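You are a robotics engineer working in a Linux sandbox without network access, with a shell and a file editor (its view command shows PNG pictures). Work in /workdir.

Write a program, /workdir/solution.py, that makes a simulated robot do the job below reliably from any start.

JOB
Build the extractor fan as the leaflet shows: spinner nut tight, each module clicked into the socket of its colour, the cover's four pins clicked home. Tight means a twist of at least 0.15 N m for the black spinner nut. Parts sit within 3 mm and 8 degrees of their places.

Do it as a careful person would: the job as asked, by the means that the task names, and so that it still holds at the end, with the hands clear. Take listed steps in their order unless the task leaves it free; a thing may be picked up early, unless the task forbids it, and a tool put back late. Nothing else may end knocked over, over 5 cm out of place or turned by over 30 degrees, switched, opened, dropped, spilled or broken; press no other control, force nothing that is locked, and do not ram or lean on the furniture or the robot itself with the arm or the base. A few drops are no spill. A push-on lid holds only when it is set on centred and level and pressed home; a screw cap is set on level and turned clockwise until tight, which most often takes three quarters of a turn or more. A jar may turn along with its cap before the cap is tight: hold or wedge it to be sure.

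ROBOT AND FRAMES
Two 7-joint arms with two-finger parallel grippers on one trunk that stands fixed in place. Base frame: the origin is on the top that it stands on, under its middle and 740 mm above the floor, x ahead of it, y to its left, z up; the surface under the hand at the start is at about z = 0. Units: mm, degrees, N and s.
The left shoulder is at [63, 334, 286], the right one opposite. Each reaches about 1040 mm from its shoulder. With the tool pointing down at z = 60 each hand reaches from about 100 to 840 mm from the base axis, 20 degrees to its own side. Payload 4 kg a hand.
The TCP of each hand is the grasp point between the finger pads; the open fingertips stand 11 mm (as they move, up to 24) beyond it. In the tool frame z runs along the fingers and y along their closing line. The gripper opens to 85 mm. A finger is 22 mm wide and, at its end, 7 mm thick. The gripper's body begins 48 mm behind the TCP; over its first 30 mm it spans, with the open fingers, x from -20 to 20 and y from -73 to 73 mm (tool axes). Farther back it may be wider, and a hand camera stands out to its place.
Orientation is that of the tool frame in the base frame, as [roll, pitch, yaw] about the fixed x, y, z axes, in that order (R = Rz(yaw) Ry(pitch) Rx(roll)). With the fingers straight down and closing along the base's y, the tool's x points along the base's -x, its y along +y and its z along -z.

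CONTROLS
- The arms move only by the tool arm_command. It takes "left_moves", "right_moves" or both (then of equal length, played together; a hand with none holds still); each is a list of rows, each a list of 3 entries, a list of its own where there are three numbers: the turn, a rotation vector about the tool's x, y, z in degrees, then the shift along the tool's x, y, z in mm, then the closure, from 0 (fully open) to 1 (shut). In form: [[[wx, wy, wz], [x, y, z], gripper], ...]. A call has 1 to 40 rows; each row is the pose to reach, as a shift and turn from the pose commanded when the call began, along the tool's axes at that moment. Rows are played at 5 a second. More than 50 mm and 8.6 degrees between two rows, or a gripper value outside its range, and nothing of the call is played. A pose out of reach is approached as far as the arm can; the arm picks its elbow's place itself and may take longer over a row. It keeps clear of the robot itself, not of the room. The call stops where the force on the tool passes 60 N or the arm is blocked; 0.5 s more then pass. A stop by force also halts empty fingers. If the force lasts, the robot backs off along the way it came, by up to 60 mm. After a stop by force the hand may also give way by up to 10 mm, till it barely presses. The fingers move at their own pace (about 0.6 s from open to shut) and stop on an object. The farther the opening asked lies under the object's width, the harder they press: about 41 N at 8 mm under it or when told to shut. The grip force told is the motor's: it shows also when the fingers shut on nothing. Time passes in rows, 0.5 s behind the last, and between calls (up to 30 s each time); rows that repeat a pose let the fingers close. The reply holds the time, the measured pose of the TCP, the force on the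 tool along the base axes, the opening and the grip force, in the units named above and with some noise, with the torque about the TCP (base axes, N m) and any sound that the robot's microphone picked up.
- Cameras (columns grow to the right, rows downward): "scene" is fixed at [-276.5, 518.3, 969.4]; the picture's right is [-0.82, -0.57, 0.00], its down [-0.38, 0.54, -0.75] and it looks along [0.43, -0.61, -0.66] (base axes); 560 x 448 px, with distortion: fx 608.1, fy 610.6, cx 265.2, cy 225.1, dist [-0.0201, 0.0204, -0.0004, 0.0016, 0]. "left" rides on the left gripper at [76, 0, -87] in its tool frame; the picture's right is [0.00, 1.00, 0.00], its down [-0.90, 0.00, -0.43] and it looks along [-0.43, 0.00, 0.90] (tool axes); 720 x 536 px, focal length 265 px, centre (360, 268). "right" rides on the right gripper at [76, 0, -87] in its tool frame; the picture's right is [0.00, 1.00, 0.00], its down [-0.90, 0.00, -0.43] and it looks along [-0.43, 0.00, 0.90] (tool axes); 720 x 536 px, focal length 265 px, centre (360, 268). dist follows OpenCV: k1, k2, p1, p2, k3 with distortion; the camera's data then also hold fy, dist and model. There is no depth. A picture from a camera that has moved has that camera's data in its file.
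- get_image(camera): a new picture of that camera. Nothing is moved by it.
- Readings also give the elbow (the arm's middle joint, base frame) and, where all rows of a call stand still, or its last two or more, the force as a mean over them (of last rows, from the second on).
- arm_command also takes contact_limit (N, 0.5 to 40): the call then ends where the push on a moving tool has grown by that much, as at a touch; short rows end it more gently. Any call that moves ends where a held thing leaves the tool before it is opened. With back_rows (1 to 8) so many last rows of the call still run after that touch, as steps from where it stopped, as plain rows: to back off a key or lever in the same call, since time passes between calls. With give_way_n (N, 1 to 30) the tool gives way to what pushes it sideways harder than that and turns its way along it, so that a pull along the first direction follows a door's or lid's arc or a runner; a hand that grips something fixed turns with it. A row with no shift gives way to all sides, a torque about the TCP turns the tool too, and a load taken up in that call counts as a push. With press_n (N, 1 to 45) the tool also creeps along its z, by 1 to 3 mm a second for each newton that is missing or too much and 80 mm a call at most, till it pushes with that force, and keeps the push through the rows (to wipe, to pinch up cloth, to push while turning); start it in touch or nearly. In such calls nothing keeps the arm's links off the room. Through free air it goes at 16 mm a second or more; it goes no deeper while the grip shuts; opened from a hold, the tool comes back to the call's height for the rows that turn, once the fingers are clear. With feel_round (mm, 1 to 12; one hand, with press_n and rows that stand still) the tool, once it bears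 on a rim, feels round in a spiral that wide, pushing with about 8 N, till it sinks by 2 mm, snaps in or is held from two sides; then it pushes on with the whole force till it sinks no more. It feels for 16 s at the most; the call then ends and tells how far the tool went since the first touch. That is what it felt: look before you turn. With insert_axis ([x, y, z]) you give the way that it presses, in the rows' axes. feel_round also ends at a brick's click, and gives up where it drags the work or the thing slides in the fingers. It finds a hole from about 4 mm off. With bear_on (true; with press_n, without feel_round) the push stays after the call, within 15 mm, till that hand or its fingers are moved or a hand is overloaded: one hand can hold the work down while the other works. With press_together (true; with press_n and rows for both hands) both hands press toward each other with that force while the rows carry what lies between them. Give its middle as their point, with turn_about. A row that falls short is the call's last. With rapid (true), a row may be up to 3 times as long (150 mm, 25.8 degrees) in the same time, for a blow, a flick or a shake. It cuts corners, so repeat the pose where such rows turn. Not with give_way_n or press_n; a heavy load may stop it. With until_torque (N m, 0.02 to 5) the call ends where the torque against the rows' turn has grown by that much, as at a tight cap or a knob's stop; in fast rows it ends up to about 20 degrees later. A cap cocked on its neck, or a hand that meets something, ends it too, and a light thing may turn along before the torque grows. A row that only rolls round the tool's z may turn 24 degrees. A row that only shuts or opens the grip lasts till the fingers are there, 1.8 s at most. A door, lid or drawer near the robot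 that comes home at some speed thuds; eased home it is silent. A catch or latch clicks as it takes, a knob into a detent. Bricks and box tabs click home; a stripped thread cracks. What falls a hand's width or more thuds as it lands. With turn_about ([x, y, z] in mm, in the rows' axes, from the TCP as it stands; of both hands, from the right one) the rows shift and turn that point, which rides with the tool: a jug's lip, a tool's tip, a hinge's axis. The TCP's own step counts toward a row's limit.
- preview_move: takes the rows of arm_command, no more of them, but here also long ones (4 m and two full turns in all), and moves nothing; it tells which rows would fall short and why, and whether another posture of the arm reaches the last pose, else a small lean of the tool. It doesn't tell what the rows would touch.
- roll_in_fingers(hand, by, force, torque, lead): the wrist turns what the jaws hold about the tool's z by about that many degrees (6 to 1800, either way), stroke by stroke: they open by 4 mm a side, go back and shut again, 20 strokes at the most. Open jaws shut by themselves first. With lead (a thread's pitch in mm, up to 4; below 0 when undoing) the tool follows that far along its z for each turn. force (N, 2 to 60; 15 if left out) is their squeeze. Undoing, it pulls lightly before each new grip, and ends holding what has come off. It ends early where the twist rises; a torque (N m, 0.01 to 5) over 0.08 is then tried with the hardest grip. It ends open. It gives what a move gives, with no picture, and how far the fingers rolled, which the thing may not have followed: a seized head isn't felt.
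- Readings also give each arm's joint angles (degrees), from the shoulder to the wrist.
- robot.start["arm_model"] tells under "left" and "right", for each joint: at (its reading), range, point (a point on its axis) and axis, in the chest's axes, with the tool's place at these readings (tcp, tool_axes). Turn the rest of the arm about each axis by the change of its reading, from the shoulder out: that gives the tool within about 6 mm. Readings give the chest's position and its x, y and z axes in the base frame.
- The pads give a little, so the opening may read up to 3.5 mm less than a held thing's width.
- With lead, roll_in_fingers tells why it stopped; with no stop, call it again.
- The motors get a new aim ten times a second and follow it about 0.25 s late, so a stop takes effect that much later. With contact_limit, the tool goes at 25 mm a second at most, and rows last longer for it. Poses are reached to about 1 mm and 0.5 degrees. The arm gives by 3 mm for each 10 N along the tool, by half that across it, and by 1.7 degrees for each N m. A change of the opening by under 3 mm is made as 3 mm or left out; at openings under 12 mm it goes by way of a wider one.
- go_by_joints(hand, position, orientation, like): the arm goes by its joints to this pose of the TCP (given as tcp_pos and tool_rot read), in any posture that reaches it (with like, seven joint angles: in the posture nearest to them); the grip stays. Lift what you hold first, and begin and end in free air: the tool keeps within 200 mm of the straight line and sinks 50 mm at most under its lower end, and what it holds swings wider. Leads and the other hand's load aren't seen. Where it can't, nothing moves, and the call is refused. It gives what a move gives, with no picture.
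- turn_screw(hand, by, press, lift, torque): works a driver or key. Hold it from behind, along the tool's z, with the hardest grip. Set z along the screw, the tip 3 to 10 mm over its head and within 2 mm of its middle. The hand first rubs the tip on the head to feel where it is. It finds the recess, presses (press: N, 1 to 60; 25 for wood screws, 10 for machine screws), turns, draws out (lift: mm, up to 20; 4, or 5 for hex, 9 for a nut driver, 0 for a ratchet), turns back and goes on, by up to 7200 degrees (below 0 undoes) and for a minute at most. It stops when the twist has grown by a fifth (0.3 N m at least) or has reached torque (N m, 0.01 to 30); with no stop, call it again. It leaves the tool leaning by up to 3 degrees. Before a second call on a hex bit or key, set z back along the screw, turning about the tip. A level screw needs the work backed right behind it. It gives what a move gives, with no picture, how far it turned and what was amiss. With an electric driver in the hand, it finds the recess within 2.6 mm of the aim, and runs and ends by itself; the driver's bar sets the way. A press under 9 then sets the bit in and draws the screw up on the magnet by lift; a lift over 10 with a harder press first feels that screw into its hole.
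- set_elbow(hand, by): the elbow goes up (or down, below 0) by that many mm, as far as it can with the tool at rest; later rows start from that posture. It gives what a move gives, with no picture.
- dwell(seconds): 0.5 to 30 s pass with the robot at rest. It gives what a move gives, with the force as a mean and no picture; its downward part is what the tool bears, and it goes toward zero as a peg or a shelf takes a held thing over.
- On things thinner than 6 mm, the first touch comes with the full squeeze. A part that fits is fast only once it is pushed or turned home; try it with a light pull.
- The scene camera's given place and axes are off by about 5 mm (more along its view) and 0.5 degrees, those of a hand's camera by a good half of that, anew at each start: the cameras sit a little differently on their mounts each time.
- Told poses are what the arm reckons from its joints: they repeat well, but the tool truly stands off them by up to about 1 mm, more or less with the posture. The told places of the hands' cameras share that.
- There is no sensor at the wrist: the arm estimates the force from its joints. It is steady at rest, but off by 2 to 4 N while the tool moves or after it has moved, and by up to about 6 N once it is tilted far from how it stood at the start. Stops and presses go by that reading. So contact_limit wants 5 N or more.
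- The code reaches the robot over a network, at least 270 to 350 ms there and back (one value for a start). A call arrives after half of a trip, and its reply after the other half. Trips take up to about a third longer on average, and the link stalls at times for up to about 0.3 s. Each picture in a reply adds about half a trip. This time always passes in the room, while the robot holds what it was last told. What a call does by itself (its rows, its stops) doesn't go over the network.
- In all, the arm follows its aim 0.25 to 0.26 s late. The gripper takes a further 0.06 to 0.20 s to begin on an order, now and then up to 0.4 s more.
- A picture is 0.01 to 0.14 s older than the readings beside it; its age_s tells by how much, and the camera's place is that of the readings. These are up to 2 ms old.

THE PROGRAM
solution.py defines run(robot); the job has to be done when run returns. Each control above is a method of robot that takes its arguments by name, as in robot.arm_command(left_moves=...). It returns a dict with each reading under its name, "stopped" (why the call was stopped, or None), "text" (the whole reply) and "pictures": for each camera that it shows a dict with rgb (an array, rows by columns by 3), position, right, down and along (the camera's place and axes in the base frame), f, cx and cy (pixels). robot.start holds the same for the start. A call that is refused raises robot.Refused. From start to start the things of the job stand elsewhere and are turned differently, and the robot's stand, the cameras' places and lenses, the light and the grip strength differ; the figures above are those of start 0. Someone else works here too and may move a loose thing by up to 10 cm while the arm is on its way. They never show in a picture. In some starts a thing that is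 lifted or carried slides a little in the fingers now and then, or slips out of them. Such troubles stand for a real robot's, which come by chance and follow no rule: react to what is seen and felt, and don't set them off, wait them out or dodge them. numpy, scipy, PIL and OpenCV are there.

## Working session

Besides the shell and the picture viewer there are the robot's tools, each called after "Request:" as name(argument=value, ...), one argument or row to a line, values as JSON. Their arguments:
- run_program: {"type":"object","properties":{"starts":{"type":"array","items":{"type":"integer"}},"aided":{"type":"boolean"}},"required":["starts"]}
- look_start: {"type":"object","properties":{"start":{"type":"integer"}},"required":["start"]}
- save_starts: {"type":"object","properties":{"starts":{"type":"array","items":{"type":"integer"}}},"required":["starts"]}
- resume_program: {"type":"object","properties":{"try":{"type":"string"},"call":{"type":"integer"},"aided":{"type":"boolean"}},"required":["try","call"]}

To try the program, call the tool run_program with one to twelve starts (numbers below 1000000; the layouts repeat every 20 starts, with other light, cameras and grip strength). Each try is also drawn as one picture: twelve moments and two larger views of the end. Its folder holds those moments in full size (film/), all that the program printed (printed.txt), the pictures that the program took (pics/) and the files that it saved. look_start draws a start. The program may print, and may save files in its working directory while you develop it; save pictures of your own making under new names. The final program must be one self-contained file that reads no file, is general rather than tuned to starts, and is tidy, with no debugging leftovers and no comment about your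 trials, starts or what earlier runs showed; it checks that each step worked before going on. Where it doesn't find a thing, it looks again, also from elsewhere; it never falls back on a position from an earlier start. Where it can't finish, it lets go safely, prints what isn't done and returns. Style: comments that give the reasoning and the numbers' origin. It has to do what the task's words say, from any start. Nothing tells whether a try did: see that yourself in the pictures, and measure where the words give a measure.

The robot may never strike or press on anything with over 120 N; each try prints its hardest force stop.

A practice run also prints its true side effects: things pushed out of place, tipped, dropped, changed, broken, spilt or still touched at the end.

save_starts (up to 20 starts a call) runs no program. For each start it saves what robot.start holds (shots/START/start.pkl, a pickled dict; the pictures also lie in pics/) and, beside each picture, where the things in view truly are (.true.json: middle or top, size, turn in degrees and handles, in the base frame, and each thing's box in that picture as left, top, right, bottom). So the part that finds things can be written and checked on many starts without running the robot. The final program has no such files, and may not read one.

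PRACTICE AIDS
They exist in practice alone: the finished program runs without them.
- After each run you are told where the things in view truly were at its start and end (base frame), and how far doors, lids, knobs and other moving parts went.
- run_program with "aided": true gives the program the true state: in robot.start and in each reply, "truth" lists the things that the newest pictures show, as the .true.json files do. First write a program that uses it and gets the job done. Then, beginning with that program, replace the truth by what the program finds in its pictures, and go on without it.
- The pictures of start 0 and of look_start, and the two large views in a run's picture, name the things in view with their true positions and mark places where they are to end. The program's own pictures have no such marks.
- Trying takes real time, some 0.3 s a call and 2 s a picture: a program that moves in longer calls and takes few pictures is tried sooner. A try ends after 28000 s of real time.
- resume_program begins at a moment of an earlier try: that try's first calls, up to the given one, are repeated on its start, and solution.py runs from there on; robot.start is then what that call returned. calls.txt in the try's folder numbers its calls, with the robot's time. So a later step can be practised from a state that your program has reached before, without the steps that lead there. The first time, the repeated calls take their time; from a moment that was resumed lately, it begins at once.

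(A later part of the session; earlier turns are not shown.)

Request:
run_program(
  starts=[64,65,66,67,68,69,70,71,72,73,74,75],
  aided=true,
)

```text
start 64: the program ran to its end; ended at 881 s after 367 calls; force stops 0; side effects: none; picture: runs/031_start64/film.png
truly, at the start (base frame, mm): fan motor middle [415.0, -10.0, 42.0], turned -90.0 degrees; fan impeller middle [227.0, 60.0, 21.0], turned -90.0 degrees; louvred fan cover middle [331.0, -420.0, 38.0], turned -90.0 degrees; black spinner nut middle [415.0, -90.0, 17.0], turned -90.0 degrees; blue timer module middle [195.0, -28.0, 22.0], turned -90.0 degrees; green humidity module middle [195.0, -84.0, 22.0], turned -90.0 degrees; orange terminal module middle [245.0, -28.0, 22.0], turned -90.0 degrees; red fuse module middle [245.0, -84.0, 22.0], turned -90.0 degrees; grey push pin middle [201.0, -355.0, 25.0], turned -90.0 degrees; grey push pin middle [201.0, -400.0, 25.0], turned -90.0 degrees; grey push pin middle [201.0, -445.0, 25.0], turned -90.0 degrees; grey push pin middle [201.0, -490.0, 25.0], turned -90.0 degrees; extractor fan leaflet middle [580.0, -253.0, 133.0], turned -93.0 degrees; fan housing middle [265.0, -210.0, 49.0], turned -90.0 degrees; brown work board middle [315.0, -210.0, 25.0], turned -90.0 degrees; yellow t-shirt middle [489.0, -667.0, 39.0], its own corners (two of the hem, then the upper outer ends) [[482.0, -747.0, 6.0], [466.0, -671.0, 5.0], [587.0, -652.0, 5.0], [414.0, -726.0, 7.0]], the middle of its top edge [543.0, -575.0, 6.0], 17% lying open
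truly, at the end (base frame, mm): fan impeller middle [266.0, -212.0, 57.0], turned -92.0 degrees; louvred fan cover middle [266.0, -211.0, 79.0], turned -91.0 degrees; black spinner nut middle [266.0, -212.0, 77.0], turned -120.0 degrees; green humidity module middle [322.0, -269.0, 66.0], turned -91.0 degrees; orange terminal module middle [209.0, -154.0, 66.0], turned -91.0 degrees; grey push pin middle [332.0, -213.0, 90.0], turned -32.0 degrees; grey push pin middle [268.0, -146.0, 90.0], turned -32.0 degrees; grey push pin middle [200.0, -210.0, 90.0], turned -1.0 degrees; grey push pin middle [264.0, -278.0, 90.0], turned -46.0 degrees; folded green t-shirt middle [456.0, 265.0, 40.0], turned -89.0 degrees; yellow t-shirt middle [489.0, -667.0, 39.0], its own corners (two of the hem, then the upper outer ends) [[482.0, -747.0, 6.0], [466.0, -671.0, 5.0], [587.0, -652.0, 5.0], [414.0, -726.0, 7.0]], the middle of its top edge [543.0, -575.0, 6.0], 17% lying open; folded blue t-shirt middle [454.0, 257.0, 19.0], turned -91.0 degrees; shallow washing basket middle [498.0, -676.0, 43.0], turned -91.0 degrees; linen board middle [455.0, 258.0, 5.0], turned -90.0 degrees
[367] The fan is built.
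[367] real 1609 cpu 18 fitted 12

start 65: the program ran to its end; ended at 852 s after 362 calls; force stops 0; side effects: none; picture: runs/031_start65/film.png
truly, at the start (base frame, mm): fan motor middle [415.0, -10.0, 42.0], turned -90.0 degrees; fan impeller middle [227.0, 60.0, 21.0], turned -90.0 degrees; louvred fan cover middle [331.0, -420.0, 38.0], turned -90.0 degrees; black spinner nut middle [415.0, -90.0, 17.0], turned -90.0 degrees; blue timer module middle [195.0, -28.0, 22.0], turned -90.0 degrees; green humidity module middle [195.0, -84.0, 22.0], turned -90.0 degrees; orange terminal module middle [245.0, -28.0, 22.0], turned -90.0 degrees; red fuse module middle [245.0, -84.0, 22.0], turned -90.0 degrees; grey push pin middle [201.0, -355.0, 25.0], turned -90.0 degrees; grey push pin middle [201.0, -400.0, 25.0], turned -90.0 degrees; grey push pin middle [201.0, -445.0, 25.0], turned -90.0 degrees; grey push pin middle [201.0, -490.0, 25.0], turned -90.0 degrees; extractor fan leaflet middle [593.0, -246.0, 133.0], turned -88.0 degrees; yellow t-shirt middle [440.0, -661.0, 39.0], its own corners (two of the hem, then the upper outer ends) [[433.0, -742.0, 6.0], [417.0, -666.0, 5.0], [539.0, -647.0, 5.0], [365.0, -720.0, 7.0]], the middle of its top edge [495.0, -570.0, 6.0], 18% lying open; shallow washing basket middle [450.0, -671.0, 43.0], turned -91.0 degrees; fan housing middle [265.0, -210.0, 49.0], turned -90.0 degrees
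truly, at the end (base frame, mm): fan impeller middle [266.0, -211.0, 57.0], turned -91.0 degrees; louvred fan cover middle [266.0, -211.0, 79.0], turned -93.0 degrees; black spinner nut middle [266.0, -211.0, 77.0], turned -122.0 degrees; blue timer module middle [327.0, -158.0, 66.0], turned -92.0 degrees; grey push pin middle [332.0, -214.0, 90.0], turned -31.0 degrees; grey push pin middle [269.0, -145.0, 90.0], turned -34.0 degrees; grey push pin middle [263.0, -277.0, 90.0], turned -33.0 degrees; grey push pin middle [200.0, -208.0, 90.0], turned -21.0 degrees; yellow t-shirt middle [440.0, -661.0, 39.0], its own corners (two of the hem, then the upper outer ends) [[433.0, -742.0, 6.0], [417.0, -666.0, 5.0], [539.0, -647.0, 5.0], [365.0, -720.0, 7.0]], the middle of its top edge [495.0, -570.0, 6.0], 18% lying open; folded green t-shirt middle [456.0, 265.0, 40.0], turned -89.0 degrees; shallow washing basket middle [450.0, -671.0, 43.0], turned -91.0 degrees; folded blue t-shirt middle [454.0, 257.0, 19.0], turned -91.0 degrees; linen board middle [455.0, 258.0, 5.0], turned -90.0 degrees
[362] The fan is built.
[362] real 1567 cpu 18 fitted 12

start 66: the program ran to its end; ended at 887 s after 367 calls; force stops 0; side effects: none; picture: runs/031_start66/film.png
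truly, at the start (base frame, mm): fan motor middle [415.0, -10.0, 42.0], turned -90.0 degrees; fan impeller middle [227.0, 60.0, 21.0], turned -90.0 degrees; louvred fan cover middle [331.0, -420.0, 38.0], turned -90.0 degrees; black spinner nut middle [415.0, -90.0, 17.0], turned -90.0 degrees; blue timer module middle [195.0, -28.0, 22.0], turned -90.0 degrees; green humidity module middle [195.0, -84.0, 22.0], turned -90.0 degrees; orange terminal module middle [245.0, -28.0, 22.0], turned -90.0 degrees; red fuse module middle [245.0, -84.0, 22.0], turned -90.0 degrees; grey push pin middle [201.0, -355.0, 25.0], turned -90.0 degrees; grey push pin middle [201.0, -400.0, 25.0], turned -90.0 degrees; grey push pin middle [201.0, -445.0, 25.0], turned -90.0 degrees; grey push pin middle [201.0, -490.0, 25.0], turned -90.0 degrees; extractor fan leaflet middle [576.0, -230.0, 133.0], turned -91.0 degrees; yellow t-shirt middle [430.0, -662.0, 39.0], its own corners (two of the hem, then the upper outer ends) [[424.0, -743.0, 6.0], [407.0, -667.0, 5.0], [529.0, -648.0, 5.0], [356.0, -721.0, 7.0]], the middle of its top edge [485.0, -571.0, 6.0], 17% lying open; folded green t-shirt middle [456.0, 265.0, 40.0], turned -89.0 degrees; shallow washing basket middle [440.0, -671.0, 43.0], turned -91.0 degrees
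truly, at the end (base frame, mm): fan impeller middle [266.0, -211.0, 57.0], turned -91.0 degrees; louvred fan cover middle [266.0, -210.0, 79.0], turned -92.0 degrees; black spinner nut middle [266.0, -211.0, 77.0], turned -123.0 degrees; green humidity module middle [322.0, -269.0, 66.0], turned -92.0 degrees; orange terminal module middle [210.0, -152.0, 66.0], turned -93.0 degrees; grey push pin middle [332.0, -213.0, 90.0], turned -30.0 degrees; grey push pin middle [200.0, -208.0, 90.0], turned -49.0 degrees; grey push pin middle [269.0, -145.0, 90.0], turned -5.0 degrees; grey push pin middle [263.0, -277.0, 90.0], turned -48.0 degrees; yellow t-shirt middle [430.0, -662.0, 39.0], its own corners (two of the hem, then the upper outer ends) [[424.0, -743.0, 6.0], [407.0, -667.0, 5.0], [529.0, -648.0, 5.0], [356.0, -721.0, 7.0]], the middle of its top edge [485.0, -571.0, 6.0], 17% lying open; folded green t-shirt middle [456.0, 265.0, 40.0], turned -89.0 degrees; shallow washing basket middle [440.0, -671.0, 43.0], turned -91.0 degrees; folded blue t-shirt middle [454.0, 257.0, 19.0], turned -91.0 degrees; linen board middle [455.0, 258.0, 5.0], turned -90.0 degrees
[135] red module: the red module is no longer where it was seen
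[367] The fan is built.
[367] real 1595 cpu 18 fitted 12

start 67: the program ran to its end; ended at 878 s after 377 calls; force stops 0; side effects: none; picture: runs/031_start67/film.png
truly, at the start (base frame, mm): fan motor middle [415.0, -10.0, 42.0], turned -90.0 degrees; fan impeller middle [227.0, 60.0, 21.0], turned -90.0 degrees; louvred fan cover middle [331.0, -420.0, 38.0], turned -90.0 degrees; black spinner nut middle [415.0, -90.0, 17.0], turned -90.0 degrees; blue timer module middle [195.0, -28.0, 22.0], turned -90.0 degrees; green humidity module middle [195.0, -84.0, 22.0], turned -90.0 degrees; orange terminal module middle [245.0, -28.0, 22.0], turned -90.0 degrees; red fuse module middle [245.0, -84.0, 22.0], turned -90.0 degrees; grey push pin middle [201.0, -355.0, 25.0], turned -90.0 degrees; grey push pin middle [201.0, -400.0, 25.0], turned -90.0 degrees; grey push pin middle [201.0, -445.0, 25.0], turned -90.0 degrees; grey push pin middle [201.0, -490.0, 25.0], turned -90.0 degrees; yellow t-shirt middle [451.0, -669.0, 39.0], its own corners (two of the hem, then the upper outer ends) [[447.0, -750.0, 6.0], [428.0, -674.0, 5.0], [549.0, -652.0, 5.0], [378.0, -730.0, 7.0]], the middle of its top edge [503.0, -577.0, 6.0], 17% lying open; shallow washing basket middle [461.0, -678.0, 43.0], turned -90.0 degrees; extractor fan leaflet middle [569.0, -196.0, 133.0], turned -90.0 degrees; fan housing middle [265.0, -210.0, 49.0], turned -90.0 degrees
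truly, at the end (base frame, mm): fan impeller middle [267.0, -211.0, 57.0], turned -89.0 degrees; louvred fan cover middle [266.0, -211.0, 79.0], turned -91.0 degrees; black spinner nut middle [266.0, -211.0, 77.0], turned -120.0 degrees; green humidity module middle [323.0, -268.0, 66.0], turned -91.0 degrees; grey push pin middle [332.0, -212.0, 90.0], turned -32.0 degrees; grey push pin middle [267.0, -145.0, 90.0], turned -29.0 degrees; grey push pin middle [200.0, -210.0, 90.0], turned -13.0 degrees; grey push pin middle [265.0, -277.0, 90.0], turned -46.0 degrees; yellow t-shirt middle [451.0, -669.0, 39.0], its own corners (two of the hem, then the upper outer ends) [[447.0, -750.0, 6.0], [428.0, -674.0, 5.0], [549.0, -652.0, 5.0], [378.0, -730.0, 7.0]], the middle of its top edge [503.0, -577.0, 6.0], 17% lying open; folded green t-shirt middle [456.0, 265.0, 40.0], turned -89.0 degrees; shallow washing basket middle [461.0, -678.0, 43.0], turned -90.0 degrees; folded blue t-shirt middle [454.0, 257.0, 19.0], turned -91.0 degrees; linen board middle [455.0, 258.0, 5.0], turned -90.0 degrees
[377] The fan is built.
[377] real 1613 cpu 18 fitted 12

start 68: the program ran to its end; ended at 1779 s after 645 calls; force stops 0; side effects: none; picture: runs/031_start68/film.png
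truly, at the start (base frame, mm): fan motor middle [415.0, -10.0, 42.0], turned -90.0 degrees; fan impeller middle [227.0, 60.0, 21.0], turned -90.0 degrees; louvred fan cover middle [331.0, -420.0, 38.0], turned -90.0 degrees; black spinner nut middle [415.0, -90.0, 17.0], turned -90.0 degrees; blue timer module middle [195.0, -28.0, 22.0], turned -90.0 degrees; green humidity module middle [195.0, -84.0, 22.0], turned -90.0 degrees; orange terminal module middle [245.0, -28.0, 22.0], turned -90.0 degrees; red fuse module middle [245.0, -84.0, 22.0], turned -90.0 degrees; grey push pin middle [201.0, -355.0, 25.0], turned -90.0 degrees; grey push pin middle [201.0, -400.0, 25.0], turned -90.0 degrees; grey push pin middle [201.0, -445.0, 25.0], turned -90.0 degrees; grey push pin middle [201.0, -490.0, 25.0], turned -90.0 degrees; extractor fan leaflet middle [577.0, -164.0, 133.0], turned -92.0 degrees; yellow t-shirt middle [445.0, -669.0, 39.0], its own corners (two of the hem, then the upper outer ends) [[440.0, -750.0, 6.0], [422.0, -674.0, 5.0], [543.0, -653.0, 5.0], [372.0, -730.0, 7.0]], the middle of its top edge [498.0, -577.0, 6.0], 17% lying open; shallow washing basket middle [455.0, -678.0, 43.0], turned -90.0 degrees; fan housing middle [265.0, -210.0, 49.0], turned -90.0 degrees
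truly, at the end (base frame, mm): fan motor middle [266.0, -210.0, 46.0], turned 162.0 degrees; fan impeller middle [266.0, -210.0, 58.0], turned -105.0 degrees; louvred fan cover middle [331.0, -420.0, 38.0], turned -90.0 degrees; black spinner nut middle [266.0, -210.0, 78.0], turned -62.0 degrees; blue timer module middle [195.0, -28.0, 22.0], turned -90.0 degrees; green humidity module middle [195.0, -84.0, 22.0], turned -90.0 degrees; orange terminal module middle [245.0, -28.0, 22.0], turned -90.0 degrees; red fuse module middle [245.0, -84.0, 22.0], turned -90.0 degrees; grey push pin middle [201.0, -355.0, 25.0], turned -90.0 degrees; grey push pin middle [201.0, -400.0, 25.0], turned -90.0 degrees; grey push pin middle [201.0, -445.0, 25.0], turned -90.0 degrees; grey push pin middle [201.0, -490.0, 25.0], turned -90.0 degrees; yellow t-shirt middle [445.0, -669.0, 39.0], its own corners (two of the hem, then the upper outer ends) [[440.0, -750.0, 6.0], [422.0, -674.0, 5.0], [543.0, -653.0, 5.0], [372.0, -730.0, 7.0]], the middle of its top edge [498.0, -577.0, 6.0], 17% lying open; folded green t-shirt middle [456.0, 265.0, 40.0], turned -89.0 degrees; shallow washing basket middle [455.0, -678.0, 43.0], turned -90.0 degrees; folded blue t-shirt middle [454.0, 257.0, 19.0], turned -91.0 degrees
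[48] motor: the motor slipped out of the fingers
[129] motor: the motor has to be turned over first
[231] nut: the right hand did not arrive: it fell short
[268] nut: the right hand did not arrive: it fell short
[303] nut: the right hand did not arrive: it fell short
[338] nut: the right hand did not arrive: it fell short
[377] nut: the right hand did not arrive: it fell short
[414] nut: the right hand did not arrive: it fell short
[451] nut: the right hand did not arrive: it fell short
[492] nut: the right hand did not arrive: it fell short
[527] nut: the right hand did not arrive: it fell short
[564] nut: the right hand did not arrive: it fell short
[601] nut: the right hand did not arrive: it fell short
[638] nut: the right hand did not arrive: it fell short
[645] Not fitted: nut, red module, green module, orange module, blue module, cover, pin 1, pin 2, pin 3, pin 4.
[645] real 1998 cpu 175 fitted 2

start 69: the program ran to its end; ended at 870 s after 366 calls; force stops 0; side effects: none; picture: runs/031_start69/film.png
truly, at the start (base frame, mm): fan motor middle [415.0, -10.0, 42.0], turned -90.0 degrees; fan impeller middle [227.0, 60.0, 21.0], turned -90.0 degrees; louvred fan cover middle [331.0, -420.0, 38.0], turned -90.0 degrees; black spinner nut middle [415.0, -90.0, 17.0], turned -90.0 degrees; blue timer module middle [195.0, -28.0, 22.0], turned -90.0 degrees; green humidity module middle [195.0, -84.0, 22.0], turned -90.0 degrees; orange terminal module middle [245.0, -28.0, 22.0], turned -90.0 degrees; red fuse module middle [245.0, -84.0, 22.0], turned -90.0 degrees; grey push pin middle [201.0, -355.0, 25.0], turned -90.0 degrees; grey push pin middle [201.0, -400.0, 25.0], turned -90.0 degrees; grey push pin middle [201.0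, -445.0, 25.0], turned -90.0 degrees; grey push pin middle [201.0, -490.0, 25.0], turned -90.0 degrees; yellow t-shirt middle [436.0, -656.0, 39.0], its own corners (two of the hem, then the upper outer ends) [[430.0, -737.0, 6.0], [413.0, -661.0, 5.0], [534.0, -641.0, 5.0], [362.0, -717.0, 7.0]], the middle of its top edge [489.0, -564.0, 6.0], 17% lying open; shallow washing basket middle [446.0, -665.0, 43.0], turned -90.0 degrees; extractor fan leaflet middle [586.0, -180.0, 133.0], turned -89.0 degrees; fan housing middle [265.0, -210.0, 49.0], turned -90.0 degrees
truly, at the end (base frame, mm): fan impeller middle [266.0, -212.0, 57.0], turned -93.0 degrees; louvred fan cover middle [266.0, -211.0, 79.0], turned -93.0 degrees; black spinner nut middle [266.0, -212.0, 77.0], turned -122.0 degrees; green humidity module middle [321.0, -271.0, 66.0], turned -93.0 degrees; orange terminal module middle [211.0, -152.0, 66.0], turned -93.0 degrees; grey push pin middle [332.0, -215.0, 90.0], turned -33.0 degrees; grey push pin middle [270.0, -145.0, 90.0], turned -34.0 degrees; grey push pin middle [200.0, -208.0, 90.0], turned -4.0 degrees; grey push pin middle [262.0, -277.0, 90.0], turned -43.0 degrees; yellow t-shirt middle [436.0, -656.0, 39.0], its own corners (two of the hem, then the upper outer ends) [[430.0, -737.0, 6.0], [413.0, -661.0, 5.0], [534.0, -641.0, 5.0], [362.0, -717.0, 7.0]], the middle of its top edge [489.0, -564.0, 6.0], 17% lying open; folded green t-shirt middle [456.0, 265.0, 40.0], turned -89.0 degrees; shallow washing basket middle [446.0, -665.0, 43.0], turned -90.0 degrees; folded blue t-shirt middle [454.0, 257.0, 19.0], turned -91.0 degrees; linen board middle [455.0, 258.0, 5.0], turned -90.0 degrees
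[366] The fan is built.
[366] real 1613 cpu 17 fitted 12

start 70: the program ran to its end; ended at 900 s after 384 calls; force stops 0; side effects: none; picture: runs/031_start70/film.png
truly, at the start (base frame, mm): fan motor middle [415.0, -10.0, 42.0], turned -90.0 degrees; fan impeller middle [227.0, 60.0, 21.0], turned -90.0 degrees; louvred fan cover middle [331.0, -420.0, 38.0], turned -90.0 degrees; black spinner nut middle [415.0, -90.0, 17.0], turned -90.0 degrees; blue timer module middle [195.0, -28.0, 22.0], turned -90.0 degrees; green humidity module middle [195.0, -84.0, 22.0], turned -90.0 degrees; orange terminal module middle [245.0, -28.0, 22.0], turned -90.0 degrees; red fuse module middle [245.0, -84.0, 22.0], turned -90.0 degrees; grey push pin middle [201.0, -355.0, 25.0], turned -90.0 degrees; grey push pin middle [201.0, -400.0, 25.0], turned -90.0 degrees; grey push pin middle [201.0, -445.0, 25.0], turned -90.0 degrees; grey push pin middle [201.0, -490.0, 25.0], turned -90.0 degrees; extractor fan leaflet middle [586.0, -235.0, 133.0], turned -93.0 degrees; yellow t-shirt middle [445.0, -668.0, 39.0], its own corners (two of the hem, then the upper outer ends) [[439.0, -749.0, 6.0], [422.0, -673.0, 5.0], [543.0, -652.0, 5.0], [371.0, -728.0, 7.0]], the middle of its top edge [498.0, -576.0, 6.0], 17% lying open; shallow washing basket middle [454.0, -677.0, 43.0], turned -90.0 degrees; fan housing middle [265.0, -210.0, 49.0], turned -90.0 degrees
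truly, at the end (base frame, mm): fan impeller middle [266.0, -212.0, 57.0], turned -92.0 degrees; louvred fan cover middle [266.0, -211.0, 79.0], turned -91.0 degrees; black spinner nut middle [266.0, -212.0, 77.0], turned -119.0 degrees; green humidity module middle [323.0, -269.0, 66.0], turned -91.0 degrees; grey push pin middle [332.0, -213.0, 90.0], turned -30.0 degrees; grey push pin middle [267.0, -146.0, 90.0], turned -32.0 degrees; grey push pin middle [200.0, -210.0, 90.0], turned -14.0 degrees; grey push pin middle [265.0, -278.0, 90.0], turned -48.0 degrees; yellow t-shirt middle [445.0, -668.0, 39.0], its own corners (two of the hem, then the upper outer ends) [[439.0, -749.0, 6.0], [422.0, -673.0, 5.0], [543.0, -652.0, 5.0], [371.0, -728.0, 7.0]], the middle of its top edge [498.0, -576.0, 6.0], 17% lying open; folded green t-shirt middle [456.0, 265.0, 40.0], turned -89.0 degrees; shallow washing basket middle [454.0, -677.0, 43.0], turned -90.0 degrees; folded blue t-shirt middle [454.0, 257.0, 19.0], turned -91.0 degrees; linen board middle [455.0, 258.0, 5.0], turned -90.0 degrees
[384] The fan is built.
[384] real 1647 cpu 18 fitted 12

start 71: the program ran to its end; ended at 857 s after 365 calls; force stops 0; side effects: none; picture: runs/031_start71/film.png
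truly, at the start (base frame, mm): fan motor middle [415.0, -10.0, 42.0], turned -90.0 degrees; fan impeller middle [227.0, 60.0, 21.0], turned -90.0 degrees; louvred fan cover middle [331.0, -420.0, 38.0], turned -90.0 degrees; black spinner nut middle [415.0, -90.0, 17.0], turned -90.0 degrees; blue timer module middle [195.0, -28.0, 22.0], turned -90.0 degrees; green humidity module middle [195.0, -84.0, 22.0], turned -90.0 degrees; orange terminal module middle [245.0, -28.0, 22.0], turned -90.0 degrees; red fuse module middle [245.0, -84.0, 22.0], turned -90.0 degrees; grey push pin middle [201.0, -355.0, 25.0], turned -90.0 degrees; grey push pin middle [201.0, -400.0, 25.0], turned -90.0 degrees; grey push pin middle [201.0, -445.0, 25.0], turned -90.0 degrees; grey push pin middle [201.0, -490.0, 25.0], turned -90.0 degrees; yellow t-shirt middle [410.0, -669.0, 39.0], its own corners (two of the hem, then the upper outer ends) [[406.0, -750.0, 6.0], [388.0, -674.0, 5.0], [508.0, -651.0, 5.0], [338.0, -730.0, 7.0]], the middle of its top edge [462.0, -576.0, 6.0], 17% lying open; extractor fan leaflet middle [585.0, -136.0, 133.0], turned -89.0 degrees; shallow washing basket middle [420.0, -678.0, 43.0], turned -89.0 degrees; fan housing middle [265.0, -210.0, 49.0], turned -90.0 degrees
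truly, at the end (base frame, mm): fan impeller middle [265.0, -212.0, 57.0], turned -92.0 degrees; louvred fan cover middle [266.0, -211.0, 79.0], turned -93.0 degrees; black spinner nut middle [265.0, -212.0, 77.0], turned -126.0 degrees; green humidity module middle [320.0, -270.0, 66.0], turned -93.0 degrees; orange terminal module middle [211.0, -152.0, 66.0], turned -94.0 degrees; grey push pin middle [332.0, -215.0, 90.0], turned -34.0 degrees; grey push pin middle [269.0, -145.0, 90.0], turned -33.0 degrees; grey push pin middle [200.0, -207.0, 90.0], turned -5.0 degrees; grey push pin middle [262.0, -277.0, 90.0], turned -50.0 degrees; yellow t-shirt middle [410.0, -669.0, 39.0], its own corners (two of the hem, then the upper outer ends) [[406.0, -750.0, 6.0], [388.0, -674.0, 5.0], [508.0, -651.0, 5.0], [338.0, -730.0, 7.0]], the middle of its top edge [462.0, -576.0, 6.0], 17% lying open; folded green t-shirt middle [456.0, 265.0, 40.0], turned -89.0 degrees; shallow washing basket middle [420.0, -678.0, 43.0], turned -89.0 degrees; folded blue t-shirt middle [454.0, 257.0, 19.0], turned -91.0 degrees; linen board middle [455.0, 258.0, 5.0], turned -90.0 degrees; extractor fan leaflet middle [585.0, -136.0, 133.0], turned -89.0 degrees
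[365] The fan is built.
[365] real 1570 cpu 18 fitted 12

start 72: the program ran to its end; ended at 902 s after 370 calls; force stops 0; side effects: none; picture: runs/031_start72/film.png
truly, at the start (base frame, mm): fan motor middle [415.0, -10.0, 42.0], turned -90.0 degrees; fan impeller middle [227.0, 60.0, 21.0], turned -90.0 degrees; louvred fan cover middle [331.0, -420.0, 38.0], turned -90.0 degrees; black spinner nut middle [415.0, -90.0, 17.0], turned -90.0 degrees; blue timer module middle [195.0, -28.0, 22.0], turned -90.0 degrees; green humidity module middle [195.0, -84.0, 22.0], turned -90.0 degrees; orange terminal module middle [245.0, -28.0, 22.0], turned -90.0 degrees; red fuse module middle [245.0, -84.0, 22.0], turned -90.0 degrees; grey push pin middle [201.0, -355.0, 25.0], turned -90.0 degrees; grey push pin middle [201.0, -400.0, 25.0], turned -90.0 degrees; grey push pin middle [201.0, -445.0, 25.0], turned -90.0 degrees; grey push pin middle [201.0, -490.0, 25.0], turned -90.0 degrees; extractor fan leaflet middle [592.0, -141.0, 133.0], turned -92.0 degrees; folded green t-shirt middle [456.0, 265.0, 40.0], turned -89.0 degrees; folded blue t-shirt middle [454.0, 257.0, 19.0], turned -91.0 degrees; yellow t-shirt middle [458.0, -657.0, 39.0], its own corners (two of the hem, then the upper outer ends) [[452.0, -738.0, 6.0], [435.0, -662.0, 5.0], [556.0, -642.0, 5.0], [384.0, -717.0, 7.0]], the middle of its top edge [511.0, -565.0, 6.0], 17% lying open
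truly, at the end (base frame, mm): fan impeller middle [266.0, -212.0, 57.0], turned -87.0 degrees; louvred fan cover middle [266.0, -210.0, 79.0], turned -88.0 degrees; black spinner nut middle [266.0, -211.0, 77.0], turned -116.0 degrees; green humidity module middle [326.0, -265.0, 66.0], turned -88.0 degrees; grey push pin middle [332.0, -209.0, 90.0], turned -28.0 degrees; grey push pin middle [264.0, -145.0, 90.0], turned -44.0 degrees; grey push pin middle [268.0, -277.0, 90.0], turned -29.0 degrees; grey push pin middle [200.0, -213.0, 90.0], turned -10.0 degrees; yellow t-shirt middle [458.0, -657.0, 39.0], its own corners (two of the hem, then the upper outer ends) [[452.0, -738.0, 6.0], [435.0, -662.0, 5.0], [556.0, -642.0, 5.0], [384.0, -717.0, 7.0]], the middle of its top edge [511.0, -565.0, 6.0], 17% lying open; folded green t-shirt middle [456.0, 265.0, 40.0], turned -89.0 degrees; shallow washing basket middle [468.0, -666.0, 43.0], turned -90.0 degrees; folded blue t-shirt middle [454.0, 257.0, 19.0], turned -91.0 degrees; linen board middle [455.0, 258.0, 5.0], turned -90.0 degrees; extractor fan leaflet middle [592.0, -141.0, 133.0], turned -92.0 degrees
[370] The fan is built.
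[370] real 1642 cpu 18 fitted 12

start 73: the program ran to its end; ended at 895 s after 373 calls; force stops 0; side effects: none; picture: runs/031_start73/film.png
truly, at the start (base frame, mm): fan motor middle [415.0, -10.0, 42.0], turned -90.0 degrees; fan impeller middle [227.0, 60.0, 21.0], turned -90.0 degrees; louvred fan cover middle [331.0, -420.0, 38.0], turned -90.0 degrees; black spinner nut middle [415.0, -90.0, 17.0], turned -90.0 degrees; blue timer module middle [195.0, -28.0, 22.0], turned -90.0 degrees; green humidity module middle [195.0, -84.0, 22.0], turned -90.0 degrees; orange terminal module middle [245.0, -28.0, 22.0], turned -90.0 degrees; red fuse module middle [245.0, -84.0, 22.0], turned -90.0 degrees; grey push pin middle [201.0, -355.0, 25.0], turned -90.0 degrees; grey push pin middle [201.0, -400.0, 25.0], turned -90.0 degrees; grey push pin middle [201.0, -445.0, 25.0], turned -90.0 degrees; grey push pin middle [201.0, -490.0, 25.0], turned -90.0 degrees; yellow t-shirt middle [418.0, -660.0, 39.0], its own corners (two of the hem, then the upper outer ends) [[410.0, -741.0, 6.0], [395.0, -664.0, 5.0], [517.0, -648.0, 5.0], [343.0, -718.0, 7.0]], the middle of its top edge [475.0, -570.0, 6.0], 17% lying open; extractor fan leaflet middle [594.0, -214.0, 133.0], turned -91.0 degrees; shallow washing basket middle [428.0, -669.0, 43.0], turned -92.0 degrees; fan housing middle [265.0, -210.0, 49.0], turned -90.0 degrees
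truly, at the end (base frame, mm): fan impeller middle [266.0, -212.0, 57.0], turned -94.0 degrees; louvred fan cover middle [266.0, -211.0, 79.0], turned -92.0 degrees; black spinner nut middle [266.0, -211.0, 77.0], turned -121.0 degrees; green humidity module middle [322.0, -269.0, 66.0], turned -91.0 degrees; orange terminal module middle [210.0, -154.0, 66.0], turned -92.0 degrees; grey push pin middle [332.0, -214.0, 90.0], turned -31.0 degrees; grey push pin middle [268.0, -145.0, 90.0], turned -31.0 degrees; grey push pin middle [200.0, -209.0, 90.0], turned -4.0 degrees; grey push pin middle [264.0, -277.0, 90.0], turned -50.0 degrees; yellow t-shirt middle [418.0, -660.0, 39.0], its own corners (two of the hem, then the upper outer ends) [[410.0, -741.0, 6.0], [395.0, -664.0, 5.0], [517.0, -648.0, 5.0], [343.0, -718.0, 7.0]], the middle of its top edge [475.0, -570.0, 6.0], 17% lying open; folded green t-shirt middle [456.0, 265.0, 40.0], turned -89.0 degrees; shallow washing basket middle [428.0, -669.0, 43.0], turned -92.0 degrees; folded blue t-shirt middle [454.0, 257.0, 19.0], turned -91.0 degrees; linen board middle [455.0, 258.0, 5.0], turned -90.0 degrees
[45] motor: the motor is no longer where it was seen
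[373] The fan is built.
[373] real 1617 cpu 19 fitted 12

start 74: the program ran to its end; ended at 906 s after 381 calls; force stops 0; side effects: none; picture: runs/031_start74/film.png
truly, at the start (base frame, mm): fan motor middle [415.0, -10.0, 42.0], turned -90.0 degrees; fan impeller middle [227.0, 60.0, 21.0], turned -90.0 degrees; louvred fan cover middle [331.0, -420.0, 38.0], turned -90.0 degrees; black spinner nut middle [415.0, -90.0, 17.0], turned -90.0 degrees; blue timer module middle [195.0, -28.0, 22.0], turned -90.0 degrees; green humidity module middle [195.0, -84.0, 22.0], turned -90.0 degrees; orange terminal module middle [245.0, -28.0, 22.0], turned -90.0 degrees; red fuse module middle [245.0, -84.0, 22.0], turned -90.0 degrees; grey push pin middle [201.0, -355.0, 25.0], turned -90.0 degrees; grey push pin middle [201.0, -400.0, 25.0], turned -90.0 degrees; grey push pin middle [201.0, -445.0, 25.0], turned -90.0 degrees; grey push pin middle [201.0, -490.0, 25.0], turned -90.0 degrees; extractor fan leaflet middle [592.0, -149.0, 133.0], turned -89.0 degrees; yellow t-shirt middle [394.0, -655.0, 39.0], its own corners (two of the hem, then the upper outer ends) [[390.0, -736.0, 6.0], [372.0, -660.0, 5.0], [493.0, -639.0, 5.0], [321.0, -716.0, 7.0]], the middle of its top edge [447.0, -563.0, 6.0], 17% lying open; shallow washing basket middle [404.0, -664.0, 43.0], turned -90.0 degrees; folded green t-shirt middle [456.0, 265.0, 40.0], turned -89.0 degrees
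truly, at the end (base frame, mm): fan impeller middle [266.0, -211.0, 57.0], turned -88.0 degrees; louvred fan cover middle [267.0, -211.0, 79.0], turned -89.0 degrees; black spinner nut middle [266.0, -211.0, 77.0], turned -117.0 degrees; green humidity module middle [325.0, -266.0, 66.0], turned -89.0 degrees; grey push pin middle [332.0, -210.0, 90.0], turned -30.0 degrees; grey push pin middle [200.0, -212.0, 90.0], turned -44.0 degrees; grey push pin middle [265.0, -145.0, 90.0], turned -2.0 degrees; grey push pin middle [267.0, -277.0, 90.0], turned -43.0 degrees; yellow t-shirt middle [394.0, -655.0, 39.0], its own corners (two of the hem, then the upper outer ends) [[390.0, -736.0, 6.0], [372.0, -660.0, 5.0], [493.0, -639.0, 5.0], [321.0, -716.0, 7.0]], the middle of its top edge [447.0, -563.0, 6.0], 17% lying open; folded green t-shirt middle [456.0, 265.0, 40.0], turned -89.0 degrees; shallow washing basket middle [404.0, -664.0, 43.0], turned -90.0 degrees; folded blue t-shirt middle [454.0, 257.0, 19.0], turned -91.0 degrees; linen board middle [455.0, 258.0, 5.0], turned -90.0 degrees; extractor fan leaflet middle [592.0, -149.0, 133.0], turned -89.0 degrees
[168] green module: the green module is no longer where it was seen
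[381] The fan is built.
[381] real 1639 cpu 18 fitted 12

start 75: the program ran to its end; ended at 904 s after 387 calls; force stops 0; side effects: none; picture: runs/031_start75/film.png
truly, at the start (base frame, mm): fan motor middle [415.0, -10.0, 42.0], turned -90.0 degrees; fan impeller middle [227.0, 60.0, 21.0], turned -90.0 degrees; louvred fan cover middle [331.0, -420.0, 38.0], turned -90.0 degrees; black spinner nut middle [415.0, -90.0, 17.0], turned -90.0 degrees; blue timer module middle [195.0, -28.0, 22.0], turned -90.0 degrees; green humidity module middle [195.0, -84.0, 22.0], turned -90.0 degrees; orange terminal module middle [245.0, -28.0, 22.0], turned -90.0 degrees; red fuse module middle [245.0, -84.0, 22.0], turned -90.0 degrees; grey push pin middle [201.0, -355.0, 25.0], turned -90.0 degrees; grey push pin middle [201.0, -400.0, 25.0], turned -90.0 degrees; grey push pin middle [201.0, -445.0, 25.0], turned -90.0 degrees; grey push pin middle [201.0, -490.0, 25.0], turned -90.0 degrees; extractor fan leaflet middle [588.0, -223.0, 133.0], turned -93.0 degrees; yellow t-shirt middle [454.0, -662.0, 39.0], its own corners (two of the hem, then the upper outer ends) [[448.0, -743.0, 6.0], [431.0, -666.0, 5.0], [553.0, -647.0, 5.0], [380.0, -722.0, 7.0]], the middle of its top edge [508.0, -570.0, 6.0], 17% lying open; fan housing middle [265.0, -210.0, 49.0], turned -90.0 degrees; brown work board middle [315.0, -210.0, 25.0], turned -90.0 degrees
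truly, at the end (base frame, mm): fan impeller middle [266.0, -211.0, 57.0], turned -88.0 degrees; louvred fan cover middle [266.0, -211.0, 79.0], turned -90.0 degrees; black spinner nut middle [266.0, -211.0, 77.0], turned -120.0 degrees; green humidity module middle [324.0, -267.0, 66.0], turned -89.0 degrees; orange terminal module middle [208.0, -155.0, 66.0], turned -90.0 degrees; grey push pin middle [332.0, -211.0, 90.0], turned -31.0 degrees; grey push pin middle [266.0, -145.0, 90.0], turned -30.0 degrees; grey push pin middle [200.0, -211.0, 90.0], turned 1.0 degrees; grey push pin middle [266.0, -277.0, 90.0], turned -47.0 degrees; yellow t-shirt middle [454.0, -662.0, 39.0], its own corners (two of the hem, then the upper outer ends) [[448.0, -743.0, 6.0], [431.0, -666.0, 5.0], [553.0, -647.0, 5.0], [380.0, -722.0, 7.0]], the middle of its top edge [508.0, -570.0, 6.0], 17% lying open; folded green t-shirt middle [456.0, 265.0, 40.0], turned -89.0 degrees; shallow washing basket middle [464.0, -671.0, 43.0], turned -91.0 degrees; folded blue t-shirt middle [454.0, 257.0, 19.0], turned -91.0 degrees; linen board middle [455.0, 258.0, 5.0], turned -90.0 degrees
[387] The fan is built.
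[387] real 1684 cpu 20 fitted 12
```

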